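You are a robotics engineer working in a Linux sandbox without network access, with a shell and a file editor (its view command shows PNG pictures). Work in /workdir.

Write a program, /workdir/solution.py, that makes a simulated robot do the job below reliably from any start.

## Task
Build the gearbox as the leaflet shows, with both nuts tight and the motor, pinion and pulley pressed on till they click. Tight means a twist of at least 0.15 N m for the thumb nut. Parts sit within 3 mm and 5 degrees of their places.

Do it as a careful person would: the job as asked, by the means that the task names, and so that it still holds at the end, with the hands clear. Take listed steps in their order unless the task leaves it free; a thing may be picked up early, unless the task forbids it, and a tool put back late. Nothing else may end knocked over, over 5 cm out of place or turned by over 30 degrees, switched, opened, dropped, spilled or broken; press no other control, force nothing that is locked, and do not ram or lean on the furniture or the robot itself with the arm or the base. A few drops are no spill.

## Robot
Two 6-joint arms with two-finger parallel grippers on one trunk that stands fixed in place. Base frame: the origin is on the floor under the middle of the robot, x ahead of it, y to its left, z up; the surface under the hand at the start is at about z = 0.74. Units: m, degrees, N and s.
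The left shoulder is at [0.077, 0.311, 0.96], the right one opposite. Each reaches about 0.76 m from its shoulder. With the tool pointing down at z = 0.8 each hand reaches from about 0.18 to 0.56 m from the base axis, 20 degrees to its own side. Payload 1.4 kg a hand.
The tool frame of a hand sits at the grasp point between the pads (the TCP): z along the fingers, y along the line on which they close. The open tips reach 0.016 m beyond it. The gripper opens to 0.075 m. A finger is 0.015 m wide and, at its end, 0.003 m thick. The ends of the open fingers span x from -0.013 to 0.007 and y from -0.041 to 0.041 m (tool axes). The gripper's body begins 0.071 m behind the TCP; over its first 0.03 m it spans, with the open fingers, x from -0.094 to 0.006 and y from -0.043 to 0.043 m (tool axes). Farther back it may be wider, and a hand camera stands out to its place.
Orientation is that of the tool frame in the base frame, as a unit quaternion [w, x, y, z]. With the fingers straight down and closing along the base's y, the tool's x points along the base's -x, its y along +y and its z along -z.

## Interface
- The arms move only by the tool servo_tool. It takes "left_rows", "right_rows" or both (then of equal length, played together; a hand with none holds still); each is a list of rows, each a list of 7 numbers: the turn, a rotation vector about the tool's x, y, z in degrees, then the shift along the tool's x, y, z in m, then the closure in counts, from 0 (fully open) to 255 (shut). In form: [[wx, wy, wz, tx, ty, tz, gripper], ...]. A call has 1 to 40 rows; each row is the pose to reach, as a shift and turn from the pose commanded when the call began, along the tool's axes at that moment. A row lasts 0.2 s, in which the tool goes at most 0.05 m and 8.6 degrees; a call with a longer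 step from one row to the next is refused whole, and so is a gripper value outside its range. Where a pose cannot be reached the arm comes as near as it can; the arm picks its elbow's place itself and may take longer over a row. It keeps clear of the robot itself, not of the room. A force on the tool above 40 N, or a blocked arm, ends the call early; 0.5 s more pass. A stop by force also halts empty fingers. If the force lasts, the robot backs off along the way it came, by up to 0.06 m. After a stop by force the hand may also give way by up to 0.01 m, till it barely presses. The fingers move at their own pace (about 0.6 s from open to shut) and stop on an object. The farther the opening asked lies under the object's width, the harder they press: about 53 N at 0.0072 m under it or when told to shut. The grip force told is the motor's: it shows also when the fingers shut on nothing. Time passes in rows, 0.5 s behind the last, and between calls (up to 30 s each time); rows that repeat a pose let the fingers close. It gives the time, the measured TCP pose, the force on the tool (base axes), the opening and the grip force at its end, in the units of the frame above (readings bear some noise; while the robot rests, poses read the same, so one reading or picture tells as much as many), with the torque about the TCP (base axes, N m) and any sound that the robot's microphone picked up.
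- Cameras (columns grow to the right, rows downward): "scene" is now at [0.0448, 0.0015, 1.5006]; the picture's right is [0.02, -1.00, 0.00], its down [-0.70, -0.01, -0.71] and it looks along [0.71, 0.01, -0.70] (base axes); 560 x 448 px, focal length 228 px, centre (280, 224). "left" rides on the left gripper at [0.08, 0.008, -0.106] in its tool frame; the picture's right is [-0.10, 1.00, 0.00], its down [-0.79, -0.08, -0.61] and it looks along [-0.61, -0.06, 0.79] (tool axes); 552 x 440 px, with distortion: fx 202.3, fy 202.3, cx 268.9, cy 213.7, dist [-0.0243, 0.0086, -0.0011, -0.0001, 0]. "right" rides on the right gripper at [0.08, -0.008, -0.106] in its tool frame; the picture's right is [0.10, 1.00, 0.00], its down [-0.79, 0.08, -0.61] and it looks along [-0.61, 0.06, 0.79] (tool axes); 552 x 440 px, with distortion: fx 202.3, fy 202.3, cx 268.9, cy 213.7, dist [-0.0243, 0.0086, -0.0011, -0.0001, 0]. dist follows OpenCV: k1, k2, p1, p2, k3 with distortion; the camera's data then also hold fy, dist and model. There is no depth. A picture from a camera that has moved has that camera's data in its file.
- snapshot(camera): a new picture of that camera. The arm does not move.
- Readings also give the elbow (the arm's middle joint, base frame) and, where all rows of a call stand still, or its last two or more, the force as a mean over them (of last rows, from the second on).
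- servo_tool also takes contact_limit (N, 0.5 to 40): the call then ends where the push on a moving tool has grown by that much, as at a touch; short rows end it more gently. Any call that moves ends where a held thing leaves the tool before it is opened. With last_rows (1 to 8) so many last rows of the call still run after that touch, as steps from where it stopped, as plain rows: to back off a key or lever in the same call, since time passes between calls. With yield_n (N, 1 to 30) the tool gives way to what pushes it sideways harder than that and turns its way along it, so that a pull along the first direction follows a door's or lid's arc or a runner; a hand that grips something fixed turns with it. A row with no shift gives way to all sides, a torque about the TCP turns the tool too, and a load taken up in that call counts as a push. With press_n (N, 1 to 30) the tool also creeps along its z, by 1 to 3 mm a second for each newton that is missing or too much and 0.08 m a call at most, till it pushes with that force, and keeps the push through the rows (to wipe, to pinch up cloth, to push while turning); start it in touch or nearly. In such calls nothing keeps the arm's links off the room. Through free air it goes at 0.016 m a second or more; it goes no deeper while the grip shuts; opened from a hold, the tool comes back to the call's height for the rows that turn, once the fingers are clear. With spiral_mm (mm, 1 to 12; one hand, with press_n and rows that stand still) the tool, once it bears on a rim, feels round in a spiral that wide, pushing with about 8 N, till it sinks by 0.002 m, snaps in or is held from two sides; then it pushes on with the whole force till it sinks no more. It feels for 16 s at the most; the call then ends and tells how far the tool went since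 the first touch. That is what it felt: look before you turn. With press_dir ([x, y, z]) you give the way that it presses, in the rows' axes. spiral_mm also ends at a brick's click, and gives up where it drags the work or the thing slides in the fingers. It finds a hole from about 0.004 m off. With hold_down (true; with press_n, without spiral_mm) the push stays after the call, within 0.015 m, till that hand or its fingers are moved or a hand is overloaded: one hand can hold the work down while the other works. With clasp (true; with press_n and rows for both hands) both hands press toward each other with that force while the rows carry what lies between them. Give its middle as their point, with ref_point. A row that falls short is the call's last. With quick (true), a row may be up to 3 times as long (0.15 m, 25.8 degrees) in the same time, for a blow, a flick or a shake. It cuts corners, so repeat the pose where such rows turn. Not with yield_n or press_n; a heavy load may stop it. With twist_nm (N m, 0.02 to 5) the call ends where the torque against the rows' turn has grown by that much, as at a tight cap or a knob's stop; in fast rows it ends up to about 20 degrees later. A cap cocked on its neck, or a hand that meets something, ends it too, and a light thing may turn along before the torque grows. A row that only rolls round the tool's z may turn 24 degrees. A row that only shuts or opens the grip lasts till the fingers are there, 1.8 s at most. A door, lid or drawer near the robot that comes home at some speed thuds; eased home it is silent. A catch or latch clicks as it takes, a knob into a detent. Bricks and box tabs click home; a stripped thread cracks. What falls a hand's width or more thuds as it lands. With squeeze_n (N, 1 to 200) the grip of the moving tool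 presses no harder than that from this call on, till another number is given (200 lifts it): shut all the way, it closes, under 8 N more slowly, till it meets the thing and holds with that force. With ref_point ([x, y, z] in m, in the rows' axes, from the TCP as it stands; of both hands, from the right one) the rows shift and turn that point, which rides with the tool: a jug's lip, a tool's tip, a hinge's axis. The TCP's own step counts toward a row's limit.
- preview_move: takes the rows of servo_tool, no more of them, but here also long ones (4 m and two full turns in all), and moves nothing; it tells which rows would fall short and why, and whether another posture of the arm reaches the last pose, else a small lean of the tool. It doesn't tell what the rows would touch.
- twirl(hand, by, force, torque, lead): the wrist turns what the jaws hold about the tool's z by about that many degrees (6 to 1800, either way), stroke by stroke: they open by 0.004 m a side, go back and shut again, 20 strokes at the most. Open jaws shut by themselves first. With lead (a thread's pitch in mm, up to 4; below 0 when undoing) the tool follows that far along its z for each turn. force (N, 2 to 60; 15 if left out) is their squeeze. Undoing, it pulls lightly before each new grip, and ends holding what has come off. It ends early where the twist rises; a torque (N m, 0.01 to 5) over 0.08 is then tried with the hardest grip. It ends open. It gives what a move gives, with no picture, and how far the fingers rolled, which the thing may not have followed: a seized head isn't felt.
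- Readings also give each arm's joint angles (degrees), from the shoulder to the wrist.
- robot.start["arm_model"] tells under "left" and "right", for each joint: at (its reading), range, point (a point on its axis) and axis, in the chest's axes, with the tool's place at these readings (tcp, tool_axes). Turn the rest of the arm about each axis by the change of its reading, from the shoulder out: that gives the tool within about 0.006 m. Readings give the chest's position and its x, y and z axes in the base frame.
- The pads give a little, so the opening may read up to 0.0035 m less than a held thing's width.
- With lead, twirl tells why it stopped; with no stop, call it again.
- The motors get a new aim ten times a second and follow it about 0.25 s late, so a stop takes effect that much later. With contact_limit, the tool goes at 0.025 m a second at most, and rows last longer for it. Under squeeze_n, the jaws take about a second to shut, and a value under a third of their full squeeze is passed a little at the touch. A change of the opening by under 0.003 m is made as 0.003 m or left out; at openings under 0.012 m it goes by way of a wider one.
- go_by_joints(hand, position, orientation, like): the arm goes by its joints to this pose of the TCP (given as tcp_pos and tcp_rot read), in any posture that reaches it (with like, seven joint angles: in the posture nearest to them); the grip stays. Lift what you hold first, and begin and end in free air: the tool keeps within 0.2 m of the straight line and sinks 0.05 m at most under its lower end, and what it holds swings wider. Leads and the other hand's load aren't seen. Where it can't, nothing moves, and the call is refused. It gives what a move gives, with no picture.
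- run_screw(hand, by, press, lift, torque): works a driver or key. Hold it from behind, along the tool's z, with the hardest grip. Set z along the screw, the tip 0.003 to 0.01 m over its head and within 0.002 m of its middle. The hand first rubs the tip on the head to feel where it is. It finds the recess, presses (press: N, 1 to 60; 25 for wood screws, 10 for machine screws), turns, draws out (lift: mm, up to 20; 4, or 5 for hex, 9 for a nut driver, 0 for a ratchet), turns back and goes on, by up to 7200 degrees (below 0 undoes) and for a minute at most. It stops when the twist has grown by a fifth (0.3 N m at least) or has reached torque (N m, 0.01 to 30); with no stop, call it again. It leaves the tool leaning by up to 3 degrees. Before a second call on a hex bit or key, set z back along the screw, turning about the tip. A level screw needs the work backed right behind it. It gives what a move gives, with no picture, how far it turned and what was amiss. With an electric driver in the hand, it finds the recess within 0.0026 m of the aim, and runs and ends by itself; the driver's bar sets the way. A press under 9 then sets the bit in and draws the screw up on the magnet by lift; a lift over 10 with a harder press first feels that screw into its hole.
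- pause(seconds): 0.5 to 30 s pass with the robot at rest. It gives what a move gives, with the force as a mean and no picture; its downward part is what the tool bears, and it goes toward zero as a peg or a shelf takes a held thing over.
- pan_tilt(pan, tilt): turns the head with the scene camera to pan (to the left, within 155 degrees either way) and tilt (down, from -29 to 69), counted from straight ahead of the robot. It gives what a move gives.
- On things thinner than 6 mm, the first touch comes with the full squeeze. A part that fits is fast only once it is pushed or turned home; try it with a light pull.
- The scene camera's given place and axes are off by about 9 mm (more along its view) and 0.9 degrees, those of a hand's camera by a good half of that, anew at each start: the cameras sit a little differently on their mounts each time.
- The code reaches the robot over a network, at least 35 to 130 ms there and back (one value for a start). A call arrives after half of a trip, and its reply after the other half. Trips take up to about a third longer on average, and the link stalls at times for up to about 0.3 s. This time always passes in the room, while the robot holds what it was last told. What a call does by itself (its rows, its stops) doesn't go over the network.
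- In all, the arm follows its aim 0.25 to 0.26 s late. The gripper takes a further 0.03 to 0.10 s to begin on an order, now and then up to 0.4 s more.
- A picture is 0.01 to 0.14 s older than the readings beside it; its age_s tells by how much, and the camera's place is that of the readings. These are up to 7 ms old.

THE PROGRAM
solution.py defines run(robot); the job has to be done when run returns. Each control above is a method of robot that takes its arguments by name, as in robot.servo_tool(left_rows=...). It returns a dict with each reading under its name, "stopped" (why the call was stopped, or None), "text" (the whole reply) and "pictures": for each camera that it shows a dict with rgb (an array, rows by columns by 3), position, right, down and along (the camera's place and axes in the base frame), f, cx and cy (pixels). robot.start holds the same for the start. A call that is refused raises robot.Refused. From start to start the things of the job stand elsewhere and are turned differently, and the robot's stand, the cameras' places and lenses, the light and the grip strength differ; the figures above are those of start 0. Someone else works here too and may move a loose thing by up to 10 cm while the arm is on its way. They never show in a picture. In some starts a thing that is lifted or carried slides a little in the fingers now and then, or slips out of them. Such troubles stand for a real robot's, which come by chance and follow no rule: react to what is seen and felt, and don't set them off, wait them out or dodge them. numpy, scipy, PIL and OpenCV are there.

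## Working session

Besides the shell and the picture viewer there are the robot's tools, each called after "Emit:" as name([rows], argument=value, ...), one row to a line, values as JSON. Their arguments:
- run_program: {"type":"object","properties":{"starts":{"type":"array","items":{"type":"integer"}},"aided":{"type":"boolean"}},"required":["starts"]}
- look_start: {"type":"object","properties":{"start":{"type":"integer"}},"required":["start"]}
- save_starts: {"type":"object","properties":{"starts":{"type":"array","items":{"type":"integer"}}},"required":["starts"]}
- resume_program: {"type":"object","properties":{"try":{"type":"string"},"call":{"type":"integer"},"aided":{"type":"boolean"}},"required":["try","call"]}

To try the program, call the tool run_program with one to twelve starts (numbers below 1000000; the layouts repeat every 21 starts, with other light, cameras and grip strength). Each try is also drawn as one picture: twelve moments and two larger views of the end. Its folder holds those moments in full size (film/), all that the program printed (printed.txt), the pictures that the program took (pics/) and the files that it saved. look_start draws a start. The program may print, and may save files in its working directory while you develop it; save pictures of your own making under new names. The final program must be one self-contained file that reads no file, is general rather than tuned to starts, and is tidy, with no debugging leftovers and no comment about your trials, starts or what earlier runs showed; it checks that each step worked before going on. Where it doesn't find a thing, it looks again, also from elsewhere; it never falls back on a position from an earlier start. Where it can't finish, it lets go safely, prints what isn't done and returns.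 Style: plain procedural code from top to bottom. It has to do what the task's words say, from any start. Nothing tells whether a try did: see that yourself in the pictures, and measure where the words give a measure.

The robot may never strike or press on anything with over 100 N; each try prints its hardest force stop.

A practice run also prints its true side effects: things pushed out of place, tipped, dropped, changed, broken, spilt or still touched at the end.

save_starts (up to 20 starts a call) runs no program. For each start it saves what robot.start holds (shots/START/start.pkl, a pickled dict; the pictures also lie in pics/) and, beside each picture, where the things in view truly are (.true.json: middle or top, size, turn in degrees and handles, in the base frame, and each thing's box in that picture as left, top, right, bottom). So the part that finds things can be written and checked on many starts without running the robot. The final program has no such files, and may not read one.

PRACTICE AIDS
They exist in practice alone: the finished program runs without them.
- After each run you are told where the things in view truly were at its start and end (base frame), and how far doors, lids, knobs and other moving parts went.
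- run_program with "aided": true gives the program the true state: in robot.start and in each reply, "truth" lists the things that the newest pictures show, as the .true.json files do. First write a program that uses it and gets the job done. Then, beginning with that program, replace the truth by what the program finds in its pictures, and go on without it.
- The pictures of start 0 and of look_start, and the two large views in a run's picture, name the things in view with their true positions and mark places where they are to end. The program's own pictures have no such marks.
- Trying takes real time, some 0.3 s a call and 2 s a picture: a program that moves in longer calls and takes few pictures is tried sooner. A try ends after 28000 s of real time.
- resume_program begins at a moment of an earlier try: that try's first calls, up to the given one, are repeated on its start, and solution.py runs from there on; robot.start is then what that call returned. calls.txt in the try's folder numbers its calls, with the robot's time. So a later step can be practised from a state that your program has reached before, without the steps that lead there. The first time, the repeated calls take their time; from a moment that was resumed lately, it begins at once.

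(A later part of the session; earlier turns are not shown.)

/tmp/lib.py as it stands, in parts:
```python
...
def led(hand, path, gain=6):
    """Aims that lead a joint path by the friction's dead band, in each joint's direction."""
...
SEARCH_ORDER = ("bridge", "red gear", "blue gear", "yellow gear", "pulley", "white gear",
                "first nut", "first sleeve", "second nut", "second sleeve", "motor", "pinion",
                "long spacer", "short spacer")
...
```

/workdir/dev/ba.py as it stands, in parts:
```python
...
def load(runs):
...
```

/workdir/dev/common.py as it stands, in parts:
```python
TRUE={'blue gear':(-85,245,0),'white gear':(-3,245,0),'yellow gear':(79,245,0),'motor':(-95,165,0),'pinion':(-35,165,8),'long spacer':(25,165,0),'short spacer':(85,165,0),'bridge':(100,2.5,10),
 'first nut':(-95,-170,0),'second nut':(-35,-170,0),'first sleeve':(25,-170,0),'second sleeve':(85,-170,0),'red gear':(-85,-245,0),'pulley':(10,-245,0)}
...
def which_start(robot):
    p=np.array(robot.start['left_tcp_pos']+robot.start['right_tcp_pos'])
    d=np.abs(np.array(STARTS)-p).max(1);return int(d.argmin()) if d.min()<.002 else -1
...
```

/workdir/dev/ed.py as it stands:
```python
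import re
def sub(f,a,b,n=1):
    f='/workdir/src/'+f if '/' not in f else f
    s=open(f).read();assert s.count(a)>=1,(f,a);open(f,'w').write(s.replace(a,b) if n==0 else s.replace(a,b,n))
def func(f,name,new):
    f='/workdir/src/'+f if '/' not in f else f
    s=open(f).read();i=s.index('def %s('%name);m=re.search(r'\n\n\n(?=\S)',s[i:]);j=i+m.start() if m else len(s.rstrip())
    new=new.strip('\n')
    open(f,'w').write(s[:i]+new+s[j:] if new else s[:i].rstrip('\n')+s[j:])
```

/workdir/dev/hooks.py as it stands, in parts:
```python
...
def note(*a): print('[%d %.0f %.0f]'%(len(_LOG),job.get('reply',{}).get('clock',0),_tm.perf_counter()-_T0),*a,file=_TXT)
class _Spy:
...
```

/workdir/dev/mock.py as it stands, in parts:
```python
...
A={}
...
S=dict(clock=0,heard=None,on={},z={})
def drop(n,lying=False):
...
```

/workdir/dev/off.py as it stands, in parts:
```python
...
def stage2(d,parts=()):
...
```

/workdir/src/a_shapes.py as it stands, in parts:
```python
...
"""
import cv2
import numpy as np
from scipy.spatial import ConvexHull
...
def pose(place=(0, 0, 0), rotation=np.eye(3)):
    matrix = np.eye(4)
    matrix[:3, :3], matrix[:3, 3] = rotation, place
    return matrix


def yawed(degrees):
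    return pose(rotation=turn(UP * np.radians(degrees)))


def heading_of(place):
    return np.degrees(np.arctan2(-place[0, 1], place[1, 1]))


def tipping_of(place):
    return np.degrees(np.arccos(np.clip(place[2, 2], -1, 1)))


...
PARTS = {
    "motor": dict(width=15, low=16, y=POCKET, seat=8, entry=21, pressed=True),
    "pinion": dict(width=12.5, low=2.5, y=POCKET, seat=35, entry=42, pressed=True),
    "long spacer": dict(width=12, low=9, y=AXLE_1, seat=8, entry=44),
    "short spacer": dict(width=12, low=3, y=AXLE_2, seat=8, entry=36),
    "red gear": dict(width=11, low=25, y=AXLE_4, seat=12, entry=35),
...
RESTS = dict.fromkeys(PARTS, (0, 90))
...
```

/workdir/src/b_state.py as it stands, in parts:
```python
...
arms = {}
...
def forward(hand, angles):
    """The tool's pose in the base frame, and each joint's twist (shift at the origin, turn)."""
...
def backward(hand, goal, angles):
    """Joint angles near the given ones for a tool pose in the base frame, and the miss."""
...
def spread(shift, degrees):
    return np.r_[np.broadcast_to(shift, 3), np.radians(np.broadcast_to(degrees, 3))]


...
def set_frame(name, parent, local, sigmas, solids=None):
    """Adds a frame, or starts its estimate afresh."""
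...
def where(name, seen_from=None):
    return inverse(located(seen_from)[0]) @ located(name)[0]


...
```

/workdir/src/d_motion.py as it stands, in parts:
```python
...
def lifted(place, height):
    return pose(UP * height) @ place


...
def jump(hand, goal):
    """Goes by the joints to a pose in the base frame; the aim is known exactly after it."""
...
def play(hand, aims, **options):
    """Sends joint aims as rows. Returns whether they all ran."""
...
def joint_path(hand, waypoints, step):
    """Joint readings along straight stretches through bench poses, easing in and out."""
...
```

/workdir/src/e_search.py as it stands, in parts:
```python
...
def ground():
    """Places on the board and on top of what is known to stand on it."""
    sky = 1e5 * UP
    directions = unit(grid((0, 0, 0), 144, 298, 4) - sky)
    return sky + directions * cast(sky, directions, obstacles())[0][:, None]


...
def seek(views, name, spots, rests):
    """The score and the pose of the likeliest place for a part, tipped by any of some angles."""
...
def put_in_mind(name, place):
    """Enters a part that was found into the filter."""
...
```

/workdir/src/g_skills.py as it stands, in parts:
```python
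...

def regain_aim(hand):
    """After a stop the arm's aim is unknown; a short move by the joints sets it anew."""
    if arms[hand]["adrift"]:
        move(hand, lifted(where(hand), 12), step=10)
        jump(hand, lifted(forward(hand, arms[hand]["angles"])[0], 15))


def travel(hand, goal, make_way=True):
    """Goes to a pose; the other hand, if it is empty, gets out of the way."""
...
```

```bash
cd /workdir; cat dev/mock.py; cat dev/off.py; cat dev/x6.py
```

```text
# mock.py START [trouble ...] : runs /workdir/solution.py on a crude kinematic stand-in, to catch errors in the logic
import os,sys
os.environ['SRC']='a-f'
import numpy as np,pickle,glob,cv2,time
from PIL import Image
src=''.join(open(f).read() for f in sorted(glob.glob('/workdir/src/[a-f]_*.py')));exec(src)
exec(open('/workdir/dev/common.py').read().split('def truth')[0])
k=int(sys.argv[1]);TR=sys.argv[2:];rng=np.random.default_rng(k)
start=pickle.load(open(f'/workdir/shots/{k}/start.pkl','rb'));B=pose((-550,-25,-765))
P={n:pose(TRUE[n]) for n in TRUE};PL=pose((-5,2.5,0));held={};clicked=set()
A={}
for h in HANDS:
    set_up_arm(h,start);q=backward(h,read_pose(h,start),np.radians(start[h+'_joint angles'])[JOINTS])[0]
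    m=inverse(read_pose(h,start))@camera_pose(start['pictures'][h])
    A[h]=dict(q=q,aim=q.copy(),err=np.radians(rng.normal(0,1.3,6)),gap=75.,mount=m,tm=m@pose(rng.normal(0,2,3),turn(np.radians(rng.normal(0,.3,3)))))
def tool(h): return B@forward(h,A[h]['q']+A[h]['err'])[0]
def seatp(n): return PL@pose((0,PARTS[n]['y'],PARTS[n]['seat']))
def pin_of(n):
    return seatp(n) if 'nut' not in n and 'sleeve' not in n else min((seatp(m) for m in PARTS if m[-3:]==n[-3:]),key=lambda s:np.linalg.norm(s[:2,3]-P[n][:2,3]))
def rgb(stuff,top):
    a,b,l=COLOURS.get(stuff,COLOURS['finger'])[top];v=np.exp([a,0,b]);v=v/v.mean()*115*np.exp(l);return np.clip(v-12,0,255)
def render(pic,eye):
    v=dict(focal=np.array([pic['f'],pic.get('fy',pic['f'])]),centre=np.array([pic['cx'],pic['cy']]),lens=np.array(pic.get('dist',np.zeros(5)),float))
    sol=[('b',pose(),s) for s in BO]+[('p',PL,s) for s in PLS]+[(n,P[n],s) for n in P for s in SHAPES[n]]
    for h in HANDS:
        T=tool(h);sol+=[(h,T,s) for s in PALM[h]]+[(h,T@pose((0,sd*A[h]['gap']/2,0)),s) for sd in(-1,1) for s in FI[sd]]
    H,W=pic['rgb'].shape[:2];key=(H,W,pic['f'])
    if key not in RAYS: RAYS[key]=rays(v,pose(),np.argwhere(np.ones((H,W)))[:,::-1]*1.)
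    d,hit,nor=cast(eye[:3,3],RAYS[key]@eye[:3,:3].T,sol)
    tab=np.array([[rgb(s['stuff'],t) for t in(0,1)] for _,_,s in sol]+[[rgb('room',0)]*2])
    im=tab[hit,(nor[:,2]>.7)*1].reshape(H,W,3)
    return np.clip(cv2.GaussianBlur(im,(0,0),.7)+rng.normal(0,1.5,im.shape),0,255).astype(np.uint8)
RAYS={};BO=board();PLS=plate();PALM={h:palm(SIDE[h]) for h in HANDS};FI={s:finger(s) for s in(-1,1)}
S=dict(clock=0,heard=None,on={},z={})
def drop(n,lying=False):
    s=pin_of(n)
    if S['on'].get(n):
        z=S['z'].get(n,s[2,3]) if 'nut' in n else s[2,3] if n in clicked or not PARTS[n].get('pressed') else P[n][2,3]
        P[n]=pose((*s[:2,3],z))@yawed(heading_of(P[n]));return
    R=P[n][:3,:3];yaw=heading_of(P[n])
    rest=pose(rotation=turn((np.pi/2,0,0))) if lying or R[2,2]<.6 else pose()
    if R[2,2]<.6: yaw=np.degrees(np.arctan2(R[0,2],-R[1,2]))
    if R[2,2]<-.6: rest=pose(rotation=turn((np.pi,0,0)))
    x,y=P[n][:2,3];g=8 if abs(x+5)<35 and abs(y-2.5)<107 else 10 if n=='bridge' and abs(x-100)<14 else 0
    P[n]=pose((x,y,g-carried(rest,corners_of(n))[:,2].min()))@yawed(yaw)@rest
def step(h,goal,closure):
    a=A[h];a['aim']=backward(h,goal,a['aim'])[0]
    a['q']=np.clip(a['q'],a['aim']-DRAG,a['aim']+DRAG);want=75*(1-closure/255);stop=None
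    if h in held:
        n,loc=held[h];T=tool(h)@loc;s=pin_of(n);off=T[:3,3]-s[:3,3];ent=PARTS[n]['entry'];fix=np.zeros(3)
        if T[2,3]>ent+.2: S['on'][n]=False
        if T[2,3]<ent and np.hypot(*off[:2])<.8: S['on'][n]=True
        if S['on'].get(n):
            fix[:2]=-off[:2];floor=s[2,3]
            if PARTS[n].get('pressed') and n not in clicked:
                if T[2,3]<floor-2.5: clicked.add(n);S['heard']='snap'
                else: floor+=3
            if 'nut' in n:
                dy=(heading_of(T)-heading_of(P[n])+180)%360-180
                S['z'][n]=floor=np.clip(S['z'].get(n,ent-3)+dy/360*3,s[2,3],ent-3);fix[2]=floor-T[2,3]
            else: fix[2]=max(0,floor-T[2,3])
        elif np.hypot(*off[:2])<6: fix[2]=max(0,ent-T[2,3])
        else: fix[2]=max(0,-carried(T,corners_of(n))[:,2].min())
        for it in range(3 if fix.any() else 0):
            tw=forward(h,a['q']+a['err'])[1];now=(tool(h)@loc)[:3,3]
            if not it: tgt=now+fix
            J=(tw[:3]-cross_matrix(now+(550,25,765))@tw[3:])[fix!=0];W=np.diag(1/STIFFNESS)
            a['q']=a['q']+W@J.T@np.linalg.solve(J@W@J.T,(tgt-now)[fix!=0])
        P[n]=tool(h)@loc
        far=np.linalg.norm(P[n][:2,3]-S['from'][:2])
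        for t in list(TR):
            kind,who=t.split(':')[:2]
            if who==n and far>30 and kind in('slide','drop','topple','flip'):
                TR.remove(t);print('MOCK',t)
                if kind=='slide': held[h]=n,pose((2,0,3),turn((0,.14,0)))@loc
                else:
                    del held[h];a['gap']=0;stop='the held thing left the tool'
                    if kind=='flip': P[n]=P[n]@pose(rotation=turn((np.pi,0,0)))
                    if len(t.split(':'))>2: x,y,yaw=eval(t.split(':')[2]);P[n]=pose((x,y,0))@yawed(yaw)@(pose(rotation=turn((np.pi,0,0))) if kind=='flip' else pose())
                    drop(n,kind=='topple')
        if h in held and want>a['gap']+1: del held[h];drop(n)
    if h not in held:
        T=tool(h)
        if want<a['gap']:
            for n in P:
                c=carried(inverse(T)@P[n],np.vstack([s['ribs'] for s in SHAPES[n]]+[np.linspace(s['corners'],s['corners']*(1,1,0)+UP*s['middle'][2],4).reshape(-1,3) for s in SHAPES[n]]))
                m=(c[:,2]<16)&(c[:,2]>-6)&(c[:,0]<7)&(c[:,0]>-4.3-(16-c[:,2])*.9)&(abs(c[:,1])<a['gap']/2+1)
                if m.sum()>1 and np.ptp(c[m,1])>max(want,4):
                    loc=inverse(T)@P[n];loc[1,3]-=(c[m,1].max()+c[m,1].min())/2;held[h]=n,loc;a['gap']=np.ptp(c[m,1])-1.5;S['from']=P[n][:3,3].copy();break
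        if h not in held: a['gap']=want
        for t in list(TR):
            kind,who=t.split(':')[:2]
            if kind=='move' and np.linalg.norm(T[:3,3]-P[who][:3,3])<70:
                TR.remove(t);print('MOCK',t);x,y,yaw=eval(t.split(':')[2]);P[who]=pose((x,y,0))@yawed(yaw);drop(who)
    # collisions of the hand
    T=tool(h);hs=[(h,T,s) for s in PALM[h]]+[(h,T@pose((0,sd*(a['gap']/2+1),0)),s) for sd in(-1,1) for s in FI[sd]]
    if T[2,3]<110:
        rest=[('b',pose(),s) for s in BO]+[('p',PL,s) for s in PLS]+[(n,P[n],s) for n in P for s in SHAPES[n] if n!=held.get(h,[0])[0]]
        c=clearance(hs,rest,0)
        if c<-.7 and S['clock']>S.get('hit',0)+5: S['hit']=S['clock'];print('MOCK hit %s %.1f'%(h,c),{x[0] for x in rest if clearance(hs,[x],0)<-.7},'at %.0f'%S['clock'])
    return stop
def reply(stop=None,pics={}):
    r=dict(clock=S['clock'],stopped=stop,text='',pictures=pics)
    if S['heard']: r['heard']=S['heard'];S['heard']=None
    for h in HANDS:
        T=forward(h,A[h]['q'])[0]
        r.update({h+'_tcp_pos':(T[:3,3]/1000).tolist(),h+'_tcp_rot':np.roll(Rotation.from_matrix(T[:3,:3]).as_quat(),1).tolist(),h+'_ft_force':[0,0,0],h+'_moment':[0,0,0],h+'_finger_gap':A[h]['gap']/1000,h+'_finger_force':0,h+'_joint angles':np.degrees(np.insert(A[h]['q'],2,0)).tolist()})
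    if pics: r['truth']=[dict(name=TN.get(n,n),centre=((carried(P[n],(0,0,height_of(n)/2))+(550,25,765))/1000).tolist(),tilt=round(np.degrees(np.arccos(min(1,P[n][2,2])))),yaw=round(heading_of(P[n]))) for n in P]
    return r
class R:
    class Refused(Exception):pass
    start=start
    def pan_tilt(s,**k): return reply()
    def pause(s,**k): return reply()
    def go_by_joints(s,hand,position,orientation,like):
        a=A[hand];a['aim']=np.radians(like)[JOINTS];step(hand,forward(hand,a['aim'])[0],255*(1-a['gap']/75)+30*(hand in held));S['clock']+=2;return reply()
    def servo_tool(s,**k):
        stop=None;c0={h:forward(h,A[h]['aim'])[0] for h in HANDS}
        rows={h:k[h+'_rows'] for h in HANDS if h+'_rows' in k};n=len(list(rows.values())[0]);assert 1<=n<=40
        for i in range(n):
            for h in rows:
                w=rows[h][i];g=c0[h]@pose(np.array(w[3:6])*1000,turn(np.radians(w[:3])));assert 0<=w[6]<=255
                u=rows[h][i-1] if i else [0]*7;assert row_count(pose(np.array(u[3:6])*1000,turn(np.radians(u[:3]))),inverse(c0[h])@g,50,8.6)<=(3 if k.get('quick') else 1)
                stop=stop or step(h,g,w[6])
            S['clock']+=.2
            if stop: break
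        S['clock']+=.5;return reply(stop)
    def snapshot(s,camera):
        pic=dict(start['pictures'][camera])
        if camera=='scene': eye=B@camera_pose(pic)
        else:
            T=forward(camera,A[camera]['q'])[0]@A[camera]['mount'];eye=tool(camera)@A[camera]['tm']
            pic.update(position=(T[:3,3]/1000).tolist(),right=T[:3,0].tolist(),down=T[:3,1].tolist(),along=T[:3,2].tolist())
        pic['rgb']=render(pic,eye);Image.fromarray(pic['rgb']).save('last_%s.png'%camera);return reply(None,{camera:pic})
os.makedirs(f'/tmp/mock{k}',exist_ok=True);os.chdir(f'/tmp/mock{k}')
G={'__name__':'x'};exec(compile(open('/workdir/solution.py').read(),'/workdir/solution.py','exec'),G)
t=time.time();G['run'](R());print('clock %.0f real %.0f'%(S['clock'],time.time()-t))
for n in P: print(n,(P[n][:3,3]-pin_of(n)[:3,3]).round(1),end='; ')
# offline helpers
import sys,pickle,glob,json,time,os
from PIL import Image
def load_src(names='abc'):
    src=''.join(open(f).read() for f in sorted(glob.glob('/workdir/src/[%s]_*.py'%names)))
    open('/tmp/lib.py','w').write(src)
    exec(compile(src,'/tmp/lib.py','exec'),globals())
load_src(os.environ.get('SRC','a-g'))
np.set_printoptions(precision=2,suppress=True,linewidth=200)
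TRUE={'blue gear':(-85,245,0),'white gear':(-3,245,0),'yellow gear':(79,245,0),'motor':(-95,165,0),'pinion':(-35,165,8),'long spacer':(25,165,0),'short spacer':(85,165,0),'bridge':(100,2.5,10),
 'first nut':(-95,-170,0),'second nut':(-35,-170,0),'first sleeve':(25,-170,0),'second sleeve':(85,-170,0),'red gear':(-85,-245,0),'pulley':(10,-245,0)}
def draw(view,edges,k=3,crop=None):
    im=cv2.resize((np.clip(view['light'],0,1)**(1/2.2)*255).astype(np.uint8),None,fx=k,fy=k,interpolation=cv2.INTER_CUBIC)
    eye=where(view['frame']);pl=[where(n) for n in frames]
    X=np.array([carried(pl[f],l) for f,l in zip(edges['frame'],edges['local'])]).reshape(-1,3)
    for p,r in zip(project(view,eye,X),edges.get('miss',np.zeros(len(X)))):
        col=(0,255,255) if abs(r)<.4 else (255,255,0) if abs(r)<1 else (255,0,0)
        cv2.circle(im,tuple(np.round(((p+.5)*k-.5)*16).astype(int)),12,col,-1,cv2.LINE_AA,4)
    if 'scene' not in view['frame']: im=im[::-1,::-1]
    if crop: im=im[crop[1]*k:crop[3]*k,crop[0]*k:crop[2]*k]
    return im
def save(ims,cols=1,name='/tmp/a.png'):
    h=max(i.shape[0] for i in ims);w=max(i.shape[1] for i in ims)
    W=np.zeros((h*((len(ims)+cols-1)//cols),w*cols,3),np.uint8)
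    for k,i in enumerate(ims): W[k//cols*h:k//cols*h+i.shape[0],k%cols*w:k%cols*w+i.shape[1]]=i
    Image.fromarray(W).save(name)
def true_world(start):
    frames.clear();arms.clear();belief['covariance']=np.zeros((0,0))
    frames['board']=dict(parent=None,local=pose(),solids=board())
    set_frame('base',None,pose((-550,-25,-765)),spread(5,(.2,.2,.5)))
    set_frame('plate',None,pose((-5,2.5,0)),spread((1,1,0),(0,0,.3)),plate())
    for h in HANDS:set_up_hand(h,start)
    for n,s in part_shapes().items(): set_frame(n,None,pose(TRUE[n]),spread((1,1,0),(0,0,1 if n in('bridge','motor') else 0)),s)
def read_log(run):
    L=[];f=open(glob.glob(f'/workdir/runs/{run}/log.pkl')[0],'rb')
    while True:
        try:L.append(pickle.load(f))
        except EOFError:return L
def picture(run,i,L):
    n,k,r,_=L[i];c=k['camera'];fs=sorted(glob.glob(f'/workdir/runs/{run}/pics/*_{c}.png'))
    fs=[f for f in fs if not os.path.basename(f).startswith('000')]
    j=sum(1 for x in L[1:i] if c in x[2].get('pictures',{}))
    return dict(r['pictures'][c],rgb=np.array(Image.open(fs[j]).convert('RGB')))
def views_of(run): return pickle.load(open(glob.glob(f'/workdir/runs/{run}/views.pkl')[0],'rb'))
def stage(d,parts=True):
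    "flat world with the poses of a dumped look"
    frames.clear();belief['covariance']=np.zeros((0,0))
    sol={'board':board(),'plate':plate(),**SHAPES}
    for h in HANDS:
        sol[h+' palm']=palm(SIDE[h])
        for s in(-1,1): sol[h,s]=finger(s)
    for n,T in d['poses'].items():
        if n in HANDS: n=n+' palm'
        if n in SHAPES and not parts: continue
        frames[n]=dict(parent=None,local=T,solids=sol.get(n,[]))
    v=make_view(d['hand'],dict(d['pic'],rgb=np.array(Image.open(d['file']).convert('RGB'))));v['eye']=d['eye']
    return v
def stage2(d,parts=()):
    "flat world with the poses of a dumped look (surveys.pkl)"
    frames.clear();belief['covariance']=np.zeros((0,0))
    sol={'board':board(),'plate':plate(),**SHAPES}
    for h in HANDS:
        sol[h+' palm']=palm(SIDE[h])
        for s in(-1,1): sol[h,s]=finger(s)
    for n,T in d['poses'].items():
        if n in HANDS: n=n+' palm'
        if n in SHAPES and n not in parts: continue
        frames[n]=dict(parent=None,local=T,solids=sol.get(n,[]))
    v=make_view(d['hand'],d['pic']);v['eye']=d['eye']
    v['hands']=[x for x in scenery() if x[2]['stuff'] in('hand','finger','lens')]
    for h in HANDS: frames.pop(h+' palm')
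    return v
def screw(h,name,squeezes,limit):
    part=PARTS[name];arm=arms[h];o=OTHER[h];tilt=arm['tilt']
    note_status('nut on',h,name);check_hold(h,name)
    park(o)
    start,end=sweep_of(h,name,tilt);note('sweep',start,end)
    swing(h,name,where(h),start,2.5,squeeze_n=14);note_status('back',h,name);look(h);note('     ',offset_of(name),truth(name))
    sq=14;down=0
    for k in range(60):
        ok=swing(h,name,where(h),end,3.5,squeeze_n=sq)
        note_status('turned %d sq %d head %.1f'%(k,sq,heading_of(where(h))),h,name)
        attach(name,'plate');z=frames[name]['local'][2,3]
        set_frame(name,'plate',pose((0,part['y'],z)),spread((.3,.3,1),.5))
        set_opening(h,42)
        v=look(h);note('     open',offset_of(name),np.round(agreement(v['edges'],name),2),truth(name))
        if job['reply']['clock']>limit: break
        if offset_of(name)[2]<0.4:
            if down>=len(squeezes): break
            sq=squeezes[down];down+=1
        tool=pose(where(name)[:3,3])@grip_pose(name,end,tilt)
        swing(h,name,tool,start)
        note('     back',where(h)[:3,3]-(pose(where(name)[:3,3])@grip_pose(name,start,tilt))[:3,3],'head %.1f'%heading_of(where(h)))
        if k<3 or k%5==0:
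            v=look(h);note('     ',offset_of(name),np.round(agreement(v['edges'],name),2),truth(name))
        set_opening(h,0,squeeze_n=sq);attach(name,h);note_status('shut',h,name)
    attach(name,None);move(h,lifted(where(h),30),step=10)
def do(name,*a):
    PARTS[name]['clicks']=job['clicks']
    for att in range(2):
        try:
            if not frames[name]['solids']: survey()
            hs=[h for h in HANDS if load_of(h)]
            h=hs[0] if hs else fetch(name)
            if not on_its_pin(name): enter(h,name)
            if 'nut' in name: return screw(h,name,*a)
            seat(h,name);let_go(h,name)
            seen=[confirm(c,name,spread(2,3)) for c in HANDS];note('LEFT',name,seen,offset_of(name),tilt_of(name),'clicks',job['clicks']-PARTS[name]['clicks'],truth(name))
            return
        except Failure as e:
            note('FAILURE',e)
            for h in HANDS:
                look(h)
                if load_of(h) and arms[h]['gap']<3: lose(name)
            note(job.get('truth') and [t for t in job['truth'] if t['name']==TN.get(name,name)])
    raise Failure('gave up')
def run(robot):
    k=which_start(robot);robot=_Spy(robot);note('start',k)
    try:
        set_up(robot);survey();check_survey()
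        if k%6 in (0,1,2):
            for n in ('first sleeve','second sleeve','bridge'): do(n)
            do('first nut' if k%2 else 'second nut',[(14,14),(14,14,25,25),(14,14,25,53,53)][k%3],480)
        elif k%6==3:
            for n in ('red gear','pulley'): do(n)
            do('first nut' if k<6 else 'second nut',(14,14),400)
        else:
            for n in list(PARTS)[:8]+['pulley']: do(n)
    except Exception: note(_tb.format_exc())
    note(_W)
```

```bash
cd /workdir; cat > /tmp/e.py <<'EOF'
import sys;sys.path.insert(0,'/workdir/dev')
from ed import *
M='/workdir/dev/mock.py'
sub(M,"P={n:pose(TRUE[n]) for n in TRUE};","P={n:pose(TRUE[n])@yawed(90*(n=='motor')) for n in TRUE};")
sub(M,"h+'_moment':[0,0,0]","h+'_moment':[0,0,S.get('mz',0)]")
sub(M,"S['z'][n]=floor=np.clip(S['z'].get(n,ent-3)+dy/360*3,s[2,3],ent-3);fix[2]=floor-T[2,3]",
"z=S['z'].get(n,ent-5.5)+dy/360*3;S['mz']=S.get('mz',0)+.1 if z<s[2,3] and dy<-.5 else S.get('mz',0)\n                S['z'][n]=floor=np.clip(z,s[2,3],ent-5.5);fix[2]=floor-T[2,3] if T[2,3]<ent-4.5 else 0")
sub(M,"if h in held and want>a['gap']+1: del held[h];drop(n)","if h in held and want>a['gap']+1: del held[h];drop(n);S['mz']=0")
sub(M,"    a=A[h];a['aim']=backward(h,goal,a['aim'])[0]\n","    a=A[h];a['aim']=backward(h,goal,a['aim'])[0]\n    lo,hi=arms[h]['limits'].T\n    if ((a['aim']<lo)|(a['aim']>hi)).any(): print('MOCK limit',h,np.degrees(a['aim']).round(),'at %.0f'%S['clock'])\n")
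func('g_skills.py','regain_aim','''
def regain_aim(hand):
    """After a stop the arm's aim is unknown; a short move by the joints sets it anew."""
    if arms[hand]["adrift"]:
        play(hand, led(hand, joint_path(hand, [lifted(where(hand), 12)], 10)))
        with suppress(Failure):
            jump(hand, lifted(forward(hand, arms[hand]["angles"])[0], 15))
''')
sub('a_shapes.py','import cv2\n','from contextlib import suppress\n\nimport cv2\n')
EOF
python3 /tmp/e.py
cat > dev/x7.py <<'EOF'
_run=run
def run(robot):
    k=which_start(robot);robot=_Spy(robot);note('start',k)
    try: _run(robot)
    except Exception: note(_tb.format_exc());raise
    note(_W)
EOF
sh dev/build.sh x7; (OMP_NUM_THREADS=1 timeout 550 python3 dev/mock.py 0 > /tmp/m0.txt 2>&1 &) ; sleep 100; cat /tmp/m0.txt; cut -c1-200 /tmp/mock0/dev.txt | head -70
```

```text
1912 solution.py
[1 0 0] start 0
[15 23 9]    seek bridge [(np.float64(0.33), 0, [113.0, 20.0, 3.0]), (np.float64(0.29), 0, [101.0, 28.0, 13.0])]
[15 23 9] search bridge [113.    20.     2.52] 0.0 -0.0 0.32833630574924216
[15 23 9]    seek red gear [(np.float64(0.67), 0, [-85.0, -245.0, 25.0])]
[15 23 9] search red gear [ -85. -245.   25.] 0.0 -0.0 0.6675821563155807
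[15 23 10]    seek blue gear [(np.float64(0.65), 0, [-85.0, 245.0, 7.0])]
[15 23 10] search blue gear [-85. 245.   7.] 0.0 -0.0 0.6483832652709972
[15 23 10]    seek yellow gear [(np.float64(0.63), 0, [80.0, 246.0, 7.0])]
[15 23 10] search yellow gear [ 80. 246.   7.] 0.0 -0.0 0.6333653359735707
[15 23 11]    seek pulley [(np.float64(0.53), 0, [10.0, -245.0, 6.0])]
[15 23 11] search pulley [  10. -245.    6.] 0.0 -0.0 0.5251163843396139
[15 23 12]    seek white gear [(np.float64(0.59), 0, [-3.0, 245.0, 7.0])]
[15 23 12] search white gear [ -3. 245.   7.] 0.0 -0.0 0.587692573716159
[15 23 12]    seek first nut [(np.float64(0.58), 0, [-35.0, -170.0, 7.0])]
[15 23 12] search first nut [ -35. -170.    7.] 0.0 -0.0 0.5786876958897255
[15 23 12]    seek first sleeve [(np.float64(0.61), 0, [25.0, -170.0, 20.0])]
[15 23 12] search first sleeve [  25. -170.   20.] 0.0 -0.0 0.6070548236861483
[15 23 13]    seek second nut [(np.float64(0.52), 0, [-95.0, -171.0, 7.0])]
[15 23 13] search second nut [ -95. -171.    7.] 0.0 -0.0 0.5192458706904053
[15 23 13]    seek second sleeve [(np.float64(0.52), 0, [85.0, -170.0, 20.0])]
[15 23 13] search second sleeve [  85. -170.   20.] 0.0 -0.0 0.5210030420639356
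[15 23 15]    seek motor [(np.float64(0.21), 0, [-94.0, 165.0, 17.0])]
[15 23 15] search motor [-94. 165.  17.] 0.0 75.0 0.21360465127225386
[15 23 15]    seek pinion [(np.float64(0.53), 0, [-34.0, 165.0, 13.0])]
[15 23 15] search pinion [-34.   164.99  13.  ] 0.0 -0.0 0.5251715538103735
[15 23 16]    seek long spacer [(np.float64(0.67), 0, [25.0, 165.0, 9.0])]
[15 23 16] search long spacer [ 25.  165.    9.5] 0.0 -0.0 0.6651722786313888
[15 23 16]    seek short spacer [(np.float64(0.37), 0, [86.0, 165.0, 5.0])]
[15 23 16] search short spacer [ 86.  165.    5.5] 0.0 -0.0 0.3697448722661948
[19 32 20]    seek motor [(np.float64(0.27), 0, [-95.0, 164.0, 17.0])]
[19 32 20] search motor [-95. 164.  17.] 0.0 -97.5 0.2703915092560185
[19 32 20] ===== motor left tilt 26 -87.5 -90 True
[20 35 21]    watch (array([-140.45,  -47.88,   64.05]), np.float64(-35.0))
[22 40 22]       unseen right [('bridge', 0.27, 91.0)]
[23 40 22]       unseen left [('bridge', 0.13, 111.0)]
[25 43 23]       unseen left [('bridge', 0.34, 104.0)]
[25 43 23]    settle [ 0.14 -0.09 -0.04]
[25 43 23] pick [-94.93 165.1   -0.  ] off [-0.14  0.09  0.04]
[26 43 23] gap 14.016767197716518 0
[28 50 23]    watch (array([-140.45,  -47.88,   64.05]), np.float64(-35.0))
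[29 50 24]       unseen left [('bridge', 0.06, 151.0)]
[30 50 25]       unseen right [('bridge', 0.33, 77.0)]
[30 50 25]    held 1 [ 0.14 -0.02 20.18] tilt [-0.03  0.25] yaw -90.0 in hand [12.16  0.04 31.1 ] 25.7 err [0.03 0.11 0.16] tilt 0 yaw 87
[30 50 25]    settle [-0.12 -0.13 -3.17]
[31 52 25]    settle [-0.    0.   -0.01]
[32 53 25]    down [0.1  0.   9.02] F [0, 0, 0] M [0, 0, 0] lead [-0.3   0.8   0.69 -0.48 -0.35 -0.24] gap 14.0 0
[33 55 25]    seat [ 0.1  -0.01  3.16] F [0, 0, 0] M [0, 0, 0] lead [ 0.03  1.29  0.92 -0.05  0.62 -0.13] gap 14.0 0
[34 55 25] HEARD snap
[34 55 25]    press 9 [ 0.11 -0.01  0.16] F [0, 0, 0] M [0, 0, 0] lead [-0.05  3.2   1.97  1.14  1.53 -0.23] gap 14.0 0
[36 56 26]       unseen left [('bridge', 0.15, 156.0)]
[37 56 26]       unseen right [('bridge', 0.31, 78.0)]
[37 56 27]    refit ('left', 'right') motor 0.62 41 [ 0.59 39.  ] [-0.17  0.02  0.  ]
[37 56 27]    held 1 [ 0.07 -0.06  0.05] tilt [-0.02  0.14] yaw -89.8 in hand [12.12  0.03 31.17] 25.5 err [0.02 0.1  0.05] tilt 0 yaw 88
[40 59 28]       unseen left [('bridge', 0.03, 152.0)]
[41 59 28]       unseen right [('bridge', 0.31, 84.0)]
[41 59 28] LEFT motor 1 [ 0.1   0.05 -0.  ] [-0.11 -0.05] fast True err [ 0.03  0.05 -0.  ] tilt 0 yaw 88
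[41 59 31] ===== pinion left tilt 26 -20.0 -30 True
[42 64 31]    watch (array([ -65.82, -100.63,   54.88]), np.float64(-5.0))
[44 67 32]       unseen right [('bridge', 0.3, 80.0)]
[45 67 33]       unseen left [('bridge', 0.21, 45.0)]
[47 69 34]       unseen left [('bridge', 0.0, 37.0)]
[47 69 34]    settle [ 0.02 -0.05 -0.01]
[47 69 34] pick [-35.01 165.06   7.97] off [-0.02  0.05  0.01]
[48 70 34] gap 11.7721367718048 0
[50 75 34]    watch (array([ -65.82, -100.63,   54.88]), np.float64(-5.0))
[51 75 35]       unseen left [('bridge', 0.07, 58.0)]
[52 75 35]       unseen right [('bridge', 0.33, 80.0)]
[52 75 35]    held 1 [ 0.11 -0.06 13.84] tilt [ 0.49 -0.25] yaw -30.0 in hand [ 6.39 -0.01 19.01] 26.6 err [ 0.08 -0.   -0.09] tilt 0 yaw -10
[52 75 35]    settle [-0.28  0.15 -2.87]
[53 77 35]    settle [ 0. -0. -0.]
```

```bash
cd /workdir; cat /tmp/m0.txt; grep -n "=====\|LEFT\|FAIL\|Trace\|Error" /tmp/mock0/dev.txt | cut -c1-170; ls -lt dev/*.py | head -12; grep -l surveys.pkl dev/*.py
```

```text
32:[19 32 20] ===== motor left tilt 26 -87.5 -90 True
56:[41 59 28] LEFT motor 1 [ 0.1   0.05 -0.  ] [-0.11 -0.05] fast True err [ 0.03  0.05 -0.  ] tilt 0 yaw 88
57:[41 59 31] ===== pinion left tilt 26 -20.0 -30 True
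79:[62 83 38] LEFT pinion 1 [-0.06 -0.02 -0.03] [ 0.65 -0.34] fast True err [-0.04 -0.05 -0.03] tilt 0 yaw -10
80:[62 83 41] ===== long spacer left tilt 26 -20.0 -80 True
101:[83 107 48] LEFT long spacer 1 [-0.04 -0.02  0.26] [-0.11  0.03] fast False err [-0.09 -0.02  0.26] tilt 0 yaw -60
102:[83 107 50] ===== short spacer left tilt 36 -19.999999999999996 -20 True
123:[104 131 58] LEFT short spacer 1 [ 0.01  0.05 -0.03] [ 0.56 -0.26] fast False err [ 0.03  0.01 -0.03] tilt 0 yaw 0
124:[104 131 60] ===== red gear right tilt 36 80.0 30 True
141:[125 158 68] LEFT red gear 1 [-0.07 -0.12  0.12] [-0.1   0.03] fast False err [-0.14 -0.14  0.12] tilt 0 yaw -50
142:[125 158 70] ===== blue gear left tilt 42 -80.0 -70 True
162:[146 185 77] LEFT blue gear 1 [ 0.02  0.07 -0.04] [-0.01 -0.17] fast False err [-0.01  0.02 -0.04] tilt 0 yaw 10
163:[146 185 79] ===== yellow gear left tilt 42 -19.999999999999996 -70 True
180:[167 208 86] LEFT yellow gear 1 [-0.05  0.1   0.04] [-0.08 -0.21] fast False err [-0.08  0.06  0.04] tilt 0 yaw -50
181:[167 208 89] ===== white gear left tilt 36 -29.999999999999996 -70 True
202:[188 231 96] LEFT white gear 1 [ 0.04 -0.04 -0.  ] [ 0.11 -0.2 ] fast False err [ 0.04 -0.08 -0.  ] tilt 0 yaw -40
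203:[188 231 98] ===== first sleeve right tilt 48 29.999999999999996 20 True
224:[209 259 106] LEFT first sleeve 1 [-0.09 -0.05 -0.09] [0.17 0.14] fast False err [-0.05 -0.02 -0.09] tilt 0 yaw -10
225:[209 259 108] ===== second sleeve right tilt 42 19.999999999999996 30 True
-rw-r--r-- 1 agent agent  169 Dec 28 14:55 dev/x7.py
-rw-r--r-- 1 agent agent 9425 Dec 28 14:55 dev/mock.py
-rw-r--r-- 1 agent agent 3241 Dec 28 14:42 dev/common.py
-rw-r--r-- 1 agent agent  621 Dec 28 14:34 dev/z3.py
-rw-r--r-- 1 agent agent 1370 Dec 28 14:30 dev/z2.py
-rw-r--r-- 1 agent agent 2911 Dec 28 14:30 dev/x6.py
-rw-r--r-- 1 agent agent 2791 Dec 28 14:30 dev/ref.py
-rw-r--r-- 1 agent agent  825 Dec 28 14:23 dev/z1.py
-rw-r--r-- 1 agent agent  480 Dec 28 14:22 dev/ed.py
-rw-r--r-- 1 agent agent  353 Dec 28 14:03 dev/y7.py
-rw-r--r-- 1 agent agent  625 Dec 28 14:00 dev/y6.py
-rw-r--r-- 1 agent agent 1142 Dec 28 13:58 dev/y5.py
dev/off.py
dev/w1.py
dev/w2.py
dev/w3.py
dev/w4.py
```

```bash
cd /workdir; cat dev/w3.py; echo ------; cat dev/w4.py; python3 -c "
import pickle;d=pickle.load(open('dev/surveys.pkl','rb'));print(type(d),len(d));
k=list(d)[0] if isinstance(d,dict) else 0
print(list(d) if isinstance(d,dict) else '', len(d[k]), d[k][0].keys())"
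```

```text
from off import *
S=pickle.load(open('surveys.pkl','rb'))
ims=[]
for run,i in (('011_start1',1),('011_start1',3),('007_start4',5)):
    d=S[run][i];v=stage2(d);explain(v)
    g=lambda a:np.repeat((np.clip(a,0,1)*255).astype(np.uint8)[...,None],3,2)
    for im in (d['pic']['rgb'],g(v['explained']*v['open']+0.5*~v['open']),g(1.5*likeness(v['tint'],'black' if i>2 else 'grey'))):
        ims.append(im[::-1,::-1][180:])
save(ims,3)
------
from off import *
S=pickle.load(open('surveys.pkl','rb'))
acc={}
for run,ds in S.items():
  for d in ds:
    v=stage2(d,SHAPES);sol=scenery();size=v['green'].shape
    px=np.argwhere(np.ones(size))[:,::-1]*1.0;px=px[(px[:,1]<260)&((px.sum(1))%2==0)]
    depth,hit,normal=cast(v['eye'][:3,3],rays(v,v['eye'],px),sol,-1.0)
    d2,hit2,_=cast(v['eye'][:3,3],rays(v,v['eye'],px),sol,2.5)
    t=v['tint'][px[:,1].astype(int),px[:,0].astype(int)]
    for k,(n,_,s) in enumerate(sol):
        m=(hit==k)
        if s['stuff'] in('board',): m&=hit2==k
        for top in (0,1):
            mm=m&((normal[:,2]>.8)==top)
            if mm.any() and (n in SHAPES or s['stuff'] in ('board','metal','label')):
                acc.setdefault((str(n).replace('first ','').replace('second ',''),s['stuff'],top),[]).append(t[mm][::max(1,mm.sum()//100)])
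for k in sorted(acc):
    a=np.vstack(acc[k]);print(k,len(a),np.percentile(a,5,0),np.median(a,0),np.percentile(a,95,0))
pickle.dump(acc,open('tints.pkl','wb'))
<class 'dict'> 9
['007_start0', '007_start1', '007_start4', '007_start5', '007_start6', '007_start7', '011_start2', '008_start5', '011_start1'] 6 dict_keys(['hand', 'pic', 'eye', 'poses'])
```

```bash
cd /workdir/dev; cat > s1.py <<'EOF'
# survey test on real pictures
from off import *
def note(*a): pass
S=pickle.load(open('surveys.pkl','rb'))
N=int(sys.argv[1]) if len(sys.argv)>1 else 4
for run,ds in S.items():
    views=[stage2(d) for d in ds[:N]]
    for n in PARTS:
        set_frame(n,None,pose(),spread(0,0));PARTS[n]['tried']=False
    out=[];t=time.time()
    for n in SEARCH_ORDER:
        s,p=seek(views,n,ground(),(0,) if len(sys.argv)<3 else RESTS[n]);put_in_mind(n,p)
        ts=[TRUE[m] for m in TRUE if m==n or ('nut' in n and 'nut' in m) or ('sleeve' in n and 'sleeve' in m)]
        e=min(np.linalg.norm(p[:3,3]-t) for t in ts)
        out.append('%s %.2f/%.0f%s'%(n[:3],s,e,' h%.0f'%heading_of(p) if n in('motor','bridge') else '')+(' T%d'%tipping_of(p) if tipping_of(p)>1 else ''))
    print(run,' '.join(out),'%.0fs'%(time.time()-t))
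EOF
OMP_NUM_THREADS=1 python3 s1.py 4; cat /tmp/m0.txt;  grep -n "=====\|LEFT\|FAIL\|Trace\|Error" /tmp/mock0/dev.txt | cut -c1-170 | tail -n +19
```

```text
225:[209 259 108] ===== second sleeve right tilt 42 19.999999999999996 30 True
244:[230 285 115] LEFT second sleeve 1 [-0.03  0.12 -0.09] [ 0.13 -0.24] fast False err [-0.02  0.02 -0.09] tilt 0 yaw 10
245:[230 285 116] ===== bridge left tilt 48 -89.99999999999999 -90 True
250:[234 298 118] FAILURE the bridge is not where it was
255:[242 316 129] ===== bridge left tilt 48 -89.99999999999999 -90 TrueTraceback (most recent call last):
  File "/workdir/dev/s1.py", line 12, in <module>
    s,p=seek(views,n,ground(),(0,) if len(sys.argv)<3 else RESTS[n]);put_in_mind(n,p)
        ~~~~^^^^^^^^^^^^^^^^^^^^^^^^^^^^^^^^^^^^^^^^^^^^^^^^^^^^^^^^
  File "/tmp/lib.py", line 1074, in seek
    note('   seek', name, [(round(s, 2), int(tipping_of(p)), middle_of(name, p).round().tolist()) for s, p in found])
    ^^^^
NameError: name 'note' is not defined. Did you mean: 'None'?
```

```bash
cd /workdir/dev; sed -i 's/^load_src(os.environ/def note(*a): pass\ndef note_misses(*a): pass\nload_src(os.environ/' off.py; OMP_NUM_THREADS=1 python3 s1.py 4; cat /tmp/m0.txt;  tail -n +245 /tmp/mock0/dev.txt | cut -c1-170 | head -70
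```

```text
007_start0 bri 0.33/34 h-0 red 0.69/0 blu 0.72/0 yel 0.71/0 pul 0.44/1 whi 0.59/3 fir 0.54/2 fir 0.50/1 sec 0.54/1 sec -0.07/363 mot 0.17/368 h7 pin 0.21/72 lon 0.35/1 sho 0.47/1 7s
007_start1 bri 0.33/25 h-0 red 0.67/0 blu 0.73/0 yel 0.72/0 pul 0.45/1 whi 0.59/3 fir 0.52/1 fir 0.48/1 sec 0.50/1 sec -0.12/363 mot 0.16/375 h-60 pin 0.61/1 lon 0.53/1 sho 0.43/2 7s
007_start4 bri 0.30/22 h-0 red 0.66/1 blu 0.72/0 yel 0.71/1 pul 0.44/1 whi 0.46/5 fir 0.55/0 fir 0.52/0 sec 0.52/1 sec -0.01/367 mot 0.15/370 h7 pin 0.11/74 lon 0.30/0 sho 0.40/2 7s
007_start5 bri 0.30/26 h-0 red 0.69/0 blu 0.72/0 yel 0.72/0 pul 0.44/1 whi 0.64/1 fir 0.53/2 fir 0.48/1 sec 0.13/124 sec -0.02/366 mot 0.12/120 h-45 pin -0.06/335 lon -0.05/52 sho 0.28/374 7s
007_start6 bri 0.31/22 h-0 red 0.67/0 blu 0.71/1 yel 0.73/1 pul 0.48/0 whi 0.47/7 fir 0.56/2 fir 0.52/0 sec 0.48/3 sec -0.07/365 mot 0.23/374 h-53 pin 0.25/75 lon 0.38/0 sho 0.45/2 8s
007_start7 bri 0.33/26 h-0 red 0.12/19 blu 0.72/1 yel 0.73/0 pul 0.43/2 whi 0.44/7 fir 0.52/2 fir 0.48/1 sec 0.51/2 sec -0.11/363 mot 0.15/370 h-53 pin 0.18/74 lon 0.38/0 sho 0.43/1 12s
011_start2 bri 0.35/22 h-0 red 0.39/13 blu 0.59/6 yel 0.64/1 pul 0.56/0 whi 0.59/1 fir 0.59/1 fir 0.51/1 sec 0.53/1 sec 0.32/3 mot 0.40/1 h-98 pin 0.45/1 lon 0.57/1 sho 0.37/1 12s
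008_start5 bri 0.34/23 h-0 red 0.55/9 blu 0.52/7 yel 0.64/0 pul 0.54/1 whi 0.58/1 fir 0.59/1 fir 0.52/0 sec 0.55/1 sec 0.36/3 mot 0.34/1 h-82 pin 0.20/73 lon 0.24/2 sho 0.35/2 13s
011_start1 bri 0.37/3 h-2 red 0.56/9 blu 0.70/3 yel 0.63/1 pul 0.58/1 whi 0.59/1 fir 0.60/1 fir 0.53/0 sec 0.56/1 sec 0.34/4 mot 0.36/1 h-112 pin 0.44/1 lon 0.41/1 sho 0.37/2 12s
At the bridge: the bridge is not where it was.
The gearbox is built.
clock 570 real 159
blue gear [0. 0. 0.]; white gear [0. 0. 0.]; yellow gear [0. 0. 0.]; motor [0. 0. 0.]; pinion [0. 0. 0.]; long spacer [0. 0. 0.]; short spacer [0. 0. 0.]; bridge [0. 0. 0.]; first nut [0. 0. 0.]; second nut [0. 0. 0.]; first sleeve [0. 0. 0.]; second sleeve [0. 0. 0.]; red gear [0. 0. 0.]; pulley [0. 0. 0.]; [230 285 116] ===== bridge left tilt 48 -89.99999999999999 -90 True
[231 294 116]    watch (array([ -42.01, -185.63,  106.84]), np.float64(-35.0))
[233 298 116]       unseen right [('bridge', 0.22, 55.0)]
[234 298 117]       unseen left [('bridge', 0.07, 161.0)]
[234 298 118]    refit ('left',) bridge 0.07 161 [  0.26 154.  ] [-9.99 -4.08 -0.  ]
[234 298 118] FAILURE the bridge is not where it was
[242 316 126]    seek bridge [(np.float64(0.4), 0, [113.0, 2.0, 3.0]), (np.float64(0.42), 0, [101.0, 2.0, 13.0])]
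[242 316 126] search bridge [101.     2.    12.53] 0.0 -0.0 0.4209669497456031
[242 316 129]    seek bridge [(np.float64(0.4), 0, [113.0, 2.0, 3.0]), (np.float64(0.42), 0, [101.0, 2.0, 13.0])]
[242 316 129] inspect bridge 4 [101.     2.    12.53] 0.0 0.4209669497456031
[242 316 129] ===== bridge left tilt 48 -89.99999999999999 -90 True
[243 322 129]    watch (array([ -42.01, -185.61,  106.82]), np.float64(-35.0))
[248 328 131]    settle [-0.6   0.19 -0.36]
[248 328 131] pick [100.05   2.52   9.99] off [ 0.6  -0.19  0.36]
[249 329 131] gap 20.880388968094408 0
[252 335 132]    watch (array([ -42.01, -185.61,  106.82]), np.float64(-35.0))
[254 335 132]    held 1 [-0.03 -0.01 23.54] tilt [-0.07  0.06] yaw -0.0 in hand [ 3.91 -0.89 15.07] 45.0 err [ 0.02 -0.04 -0.11] tilt 0 yaw 0
[254 335 132]    settle [ 0.04 -0.01 -3.53]
[255 336 132]    settle [ 0. -0.  0.]
[256 338 132]    down [ 0.04 -0.02 12.05] F [0, 0, 0] M [0, 0, 0] lead [ 0.3   0.82  0.67 -0.48  0.35  0.25] gap 20.9 0
[257 339 133]    seat [ 0.04 -0.01 -0.11] F [0, 0, 0] M [0, 0, 0] lead [-0.08  1.12  0.99  1.84  0.68  0.44] gap 20.9 0
[260 340 133]    held 1 [ 0.03 -0.08 -0.11] tilt [ 0.08 -0.36] yaw -0.0 in hand [ 3.96 -0.89 15.05] 45.1 err [ 0.02 -0.1  -0.11] tilt 0 yaw 0
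[264 343 134] LEFT bridge 1 [ 0.01 -0.03  0.02] [ 0.14 -0.12] fast False err [ 0.   -0.06  0.02] tilt 0 yaw 0
[264 343 136] ===== first nut left tilt 48 -39.99999999999999 -40 True
[266 352 137]    watch (array([-59.02, -37.5 ,  76.81]), np.float64(-15.000000000000002))
[269 354 138]    settle [ 0.03 -0.26  0.58]
[269 354 138] pick [ -35.17 -169.92   -0.  ] off [-0.03  0.26 -0.58]
[270 354 138] gap 22.226477005717424 0
[272 361 138]    watch (array([-59.02, -37.5 ,  76.81]), np.float64(-15.000000000000002))
[276 366 139]    held 1 [-0.   -0.18 17.64] tilt [-0.42  0.36] yaw -40.0 in hand [ 8.76  0.01 20.49] 47.4 err [-0.01  0.02 -0.12] tilt 0 yaw 0
[276 366 139]    settle [ 0.15  0.06 -2.55]
[277 367 139]    settle [-0.   -0.02  0.  ]
[278 369 139]    down [ 0.07 -0.    7.06] F [0, 0, 0] M [0, 0, 0] lead [ 0.3   0.82  0.68 -0.48  0.35  0.25] gap 22.2 0
[282 381 140]    first turn 55 -90 [0.1  0.03 7.39] F [0, 0, 0] M [0, 0, 0] lead [-0.3   0.83 -0.75  0.52 -0.35 -0.25] gap 22.2 0
[284 382 140]      open 0 [-0.01  0.14  4.27] err [-0.03  0.15 -0.  ] tilt 0 yaw -50
[287 392 140]    turned [-0.01  0.14  4.27] F [0, 0, 0] M [0, 0, 0] lead [-0.34  0.7  -0.8   0.66 -0.47 -0.21] gap 22.0 0
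[289 393 141]      open 1 [0.05 0.12 3.2 ] err [0.01 0.13 0.14] tilt 0 yaw 165
[292 403 141]    turned [0.05 0.12 3.2 ] F [0, 0, 0] M [0, 0, 0] lead [-0.34  0.7  -0.79  0.66 -0.47 -0.21] gap 22.2 0
[294 404 141]      open 2 [0.09 0.14 1.95] err [0.06 0.15 0.1 ] tilt 0 yaw 20
[297 414 141]    turned [0.09 0.14 1.95] F [0, 0, 0] M [0, 0, 0] lead [-0.34  0.7  -0.79  0.66 -0.47 -0.21] gap 22.2 0
[299 415 142]      open 3 [0.11 0.15 0.72] err [0.07 0.17 0.08] tilt 0 yaw -125
[302 425 142]    turned [0.11 0.15 0.72] F [0, 0, 0] M [0, 0, 0.9999999999999999] lead [-0.32  0.75 -0.77  0.61 -0.42 -0.22] gap 22.1 0
[304 426 142]      open 4 [0.11 0.16 0.05] err [0.07 0.19 0.05] tilt 0 yaw 90
[307 432 143]    tighten 4 head 51.0 [0.11 0.16 0.05] F [0, 0, 0] M [0, 0, 0.1] lead [-0.18 -0.79  0.65 -0.46 -0.44 -0.25] gap 22.2 0
[308 432 143]    tighten 8 head 47.0 [0.11 0.16 0.05] F [0, 0, 0] M [0, 0, 0.2] lead [-0.3  -0.78  0.66 -0.47 -0.36 -0.26] gap 22.2 0
[309 433 143]    tighten 12 head 43.0 [0.11 0.16 0.05] F [0, 0, 0] M [0, 0, 0.30000000000000004] lead [-0.3  -0.78  0.66 -0.47 -0.36 -0.26] gap 22.2 0
[310 434 143]    tighten 16 head 39.0 [0.11 0.16 0.05] F [0, 0, 0] M [0, 0, 0.4] lead [-0.3  -0.78  0.66 -0.47 -0.36 -0.26] gap 22.2 0
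[311 434 143]    tighten 20 head 35.0 [0.11 0.16 0.05] F [0, 0, 0] M [0, 0, 0.5] lead [-0.3  -0.78  0.66 -0.47 -0.35 -0.26] gap 22.2 0
[315 437 143] LEFT first nut 1 [ 0.1   0.01 -0.03] [-0.32  0.3 ] fast True err [ 0.05  0.03 -0.03] tilt 0 yaw 70
[315 437 145] ===== second nut right tilt 31 79.99999999999999 20 True
[316 442 146]    watch (array([-58.5 ,  39.25,  75.48]), np.float64(15.000000000000002))
[321 447 147]    settle [ 0.09 -0.2  -0.03]
[321 447 147] pick [ -95.09 -169.91   -0.  ] off [-0.09  0.2   0.03]
[322 447 147] gap 22.22191053445841 0
[324 454 147]    watch (array([-58.5 ,  39.25,  75.48]), np.float64(15.000000000000002))
[326 454 148]    held 1 [ 0.11 -0.32 17.82] tilt [-0.6 -0.2] yaw 20.0 in hand [ 8.1   0.03 21.12] 30.4 err [-0.19 -0.02 -0.06] tilt 0 yaw -60
[326 454 148]    settle [ 0.12  0.4  -2.77]
[327 455 148]    settle [ 0. -0. -0.]
[328 457 148]    down [-0.08  0.04  6.97] F [0, 0, 0] M [0, 0, 0] lead [ 0.29  0.81  0.68 -0.5   0.35  0.25] gap 22.2 0
[332 468 149]    first turn 85 -35 [-0.05  0.06  7.06] F [0, 0, 0] M [0, 0, 0] lead [ 0.29  0.83 -0.73  0.58  0.37  0.24] gap 22.2 0
[334 469 149]      open 0 [-0.24  0.1   4.57] err [-0.29  0.1   0.07] tilt 0 yaw -115
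[337 477 149]    turned [-0.24  0.1   4.57] F [0, 0, 0] M [0, 0, 0] lead [ 0.3   0.73 -0.77  0.66  0.41  0.21] gap 22.2 0
[339 478 150]      open 1 [-0.29  0.12  3.73] err [-0.35  0.13  0.23] tilt 0 yaw 125
[342 487 150]    turned [-0.29  0.12  3.73] F [0, 0, 0] M [0, 0, 0] lead [ 0.3   0.73 -0.77  0.66  0.41  0.21] gap 22.2 0
[344 487 150]      open 2 [-0.34  0.14  2.77] err [-0.41  0.16  0.28] tilt 0 yaw 5
[347 496 150]    turned [-0.34  0.14  2.77] F [0, 0, 0] M [0, 0, 0] lead [ 0.31  0.73 -0.77  0.66  0.41  0.22] gap 22.2 0
[349 497 151]      open 3 [-0.37  0.17  1.81] err [-0.46  0.19  0.31] tilt 0 yaw -115
[352 505 151]    turned [-0.37  0.17  1.81] F [0, 0, 0] M [0, 0, 0] lead [ 0.31  0.73 -0.77  0.66  0.4   0.22] gap 22.2 0
[354 506 151]      open 4 [-0.4   0.18  0.83] err [-0.49  0.21  0.34] tilt 0 yaw 125
[357 515 151]    turned [-0.4   0.18  0.83] F [0, 0, 0] M [0, 0, 0.8999999999999999] lead [ 0.3   0.78 -0.75  0.61  0.39  0.23] gap 22.2 0
```

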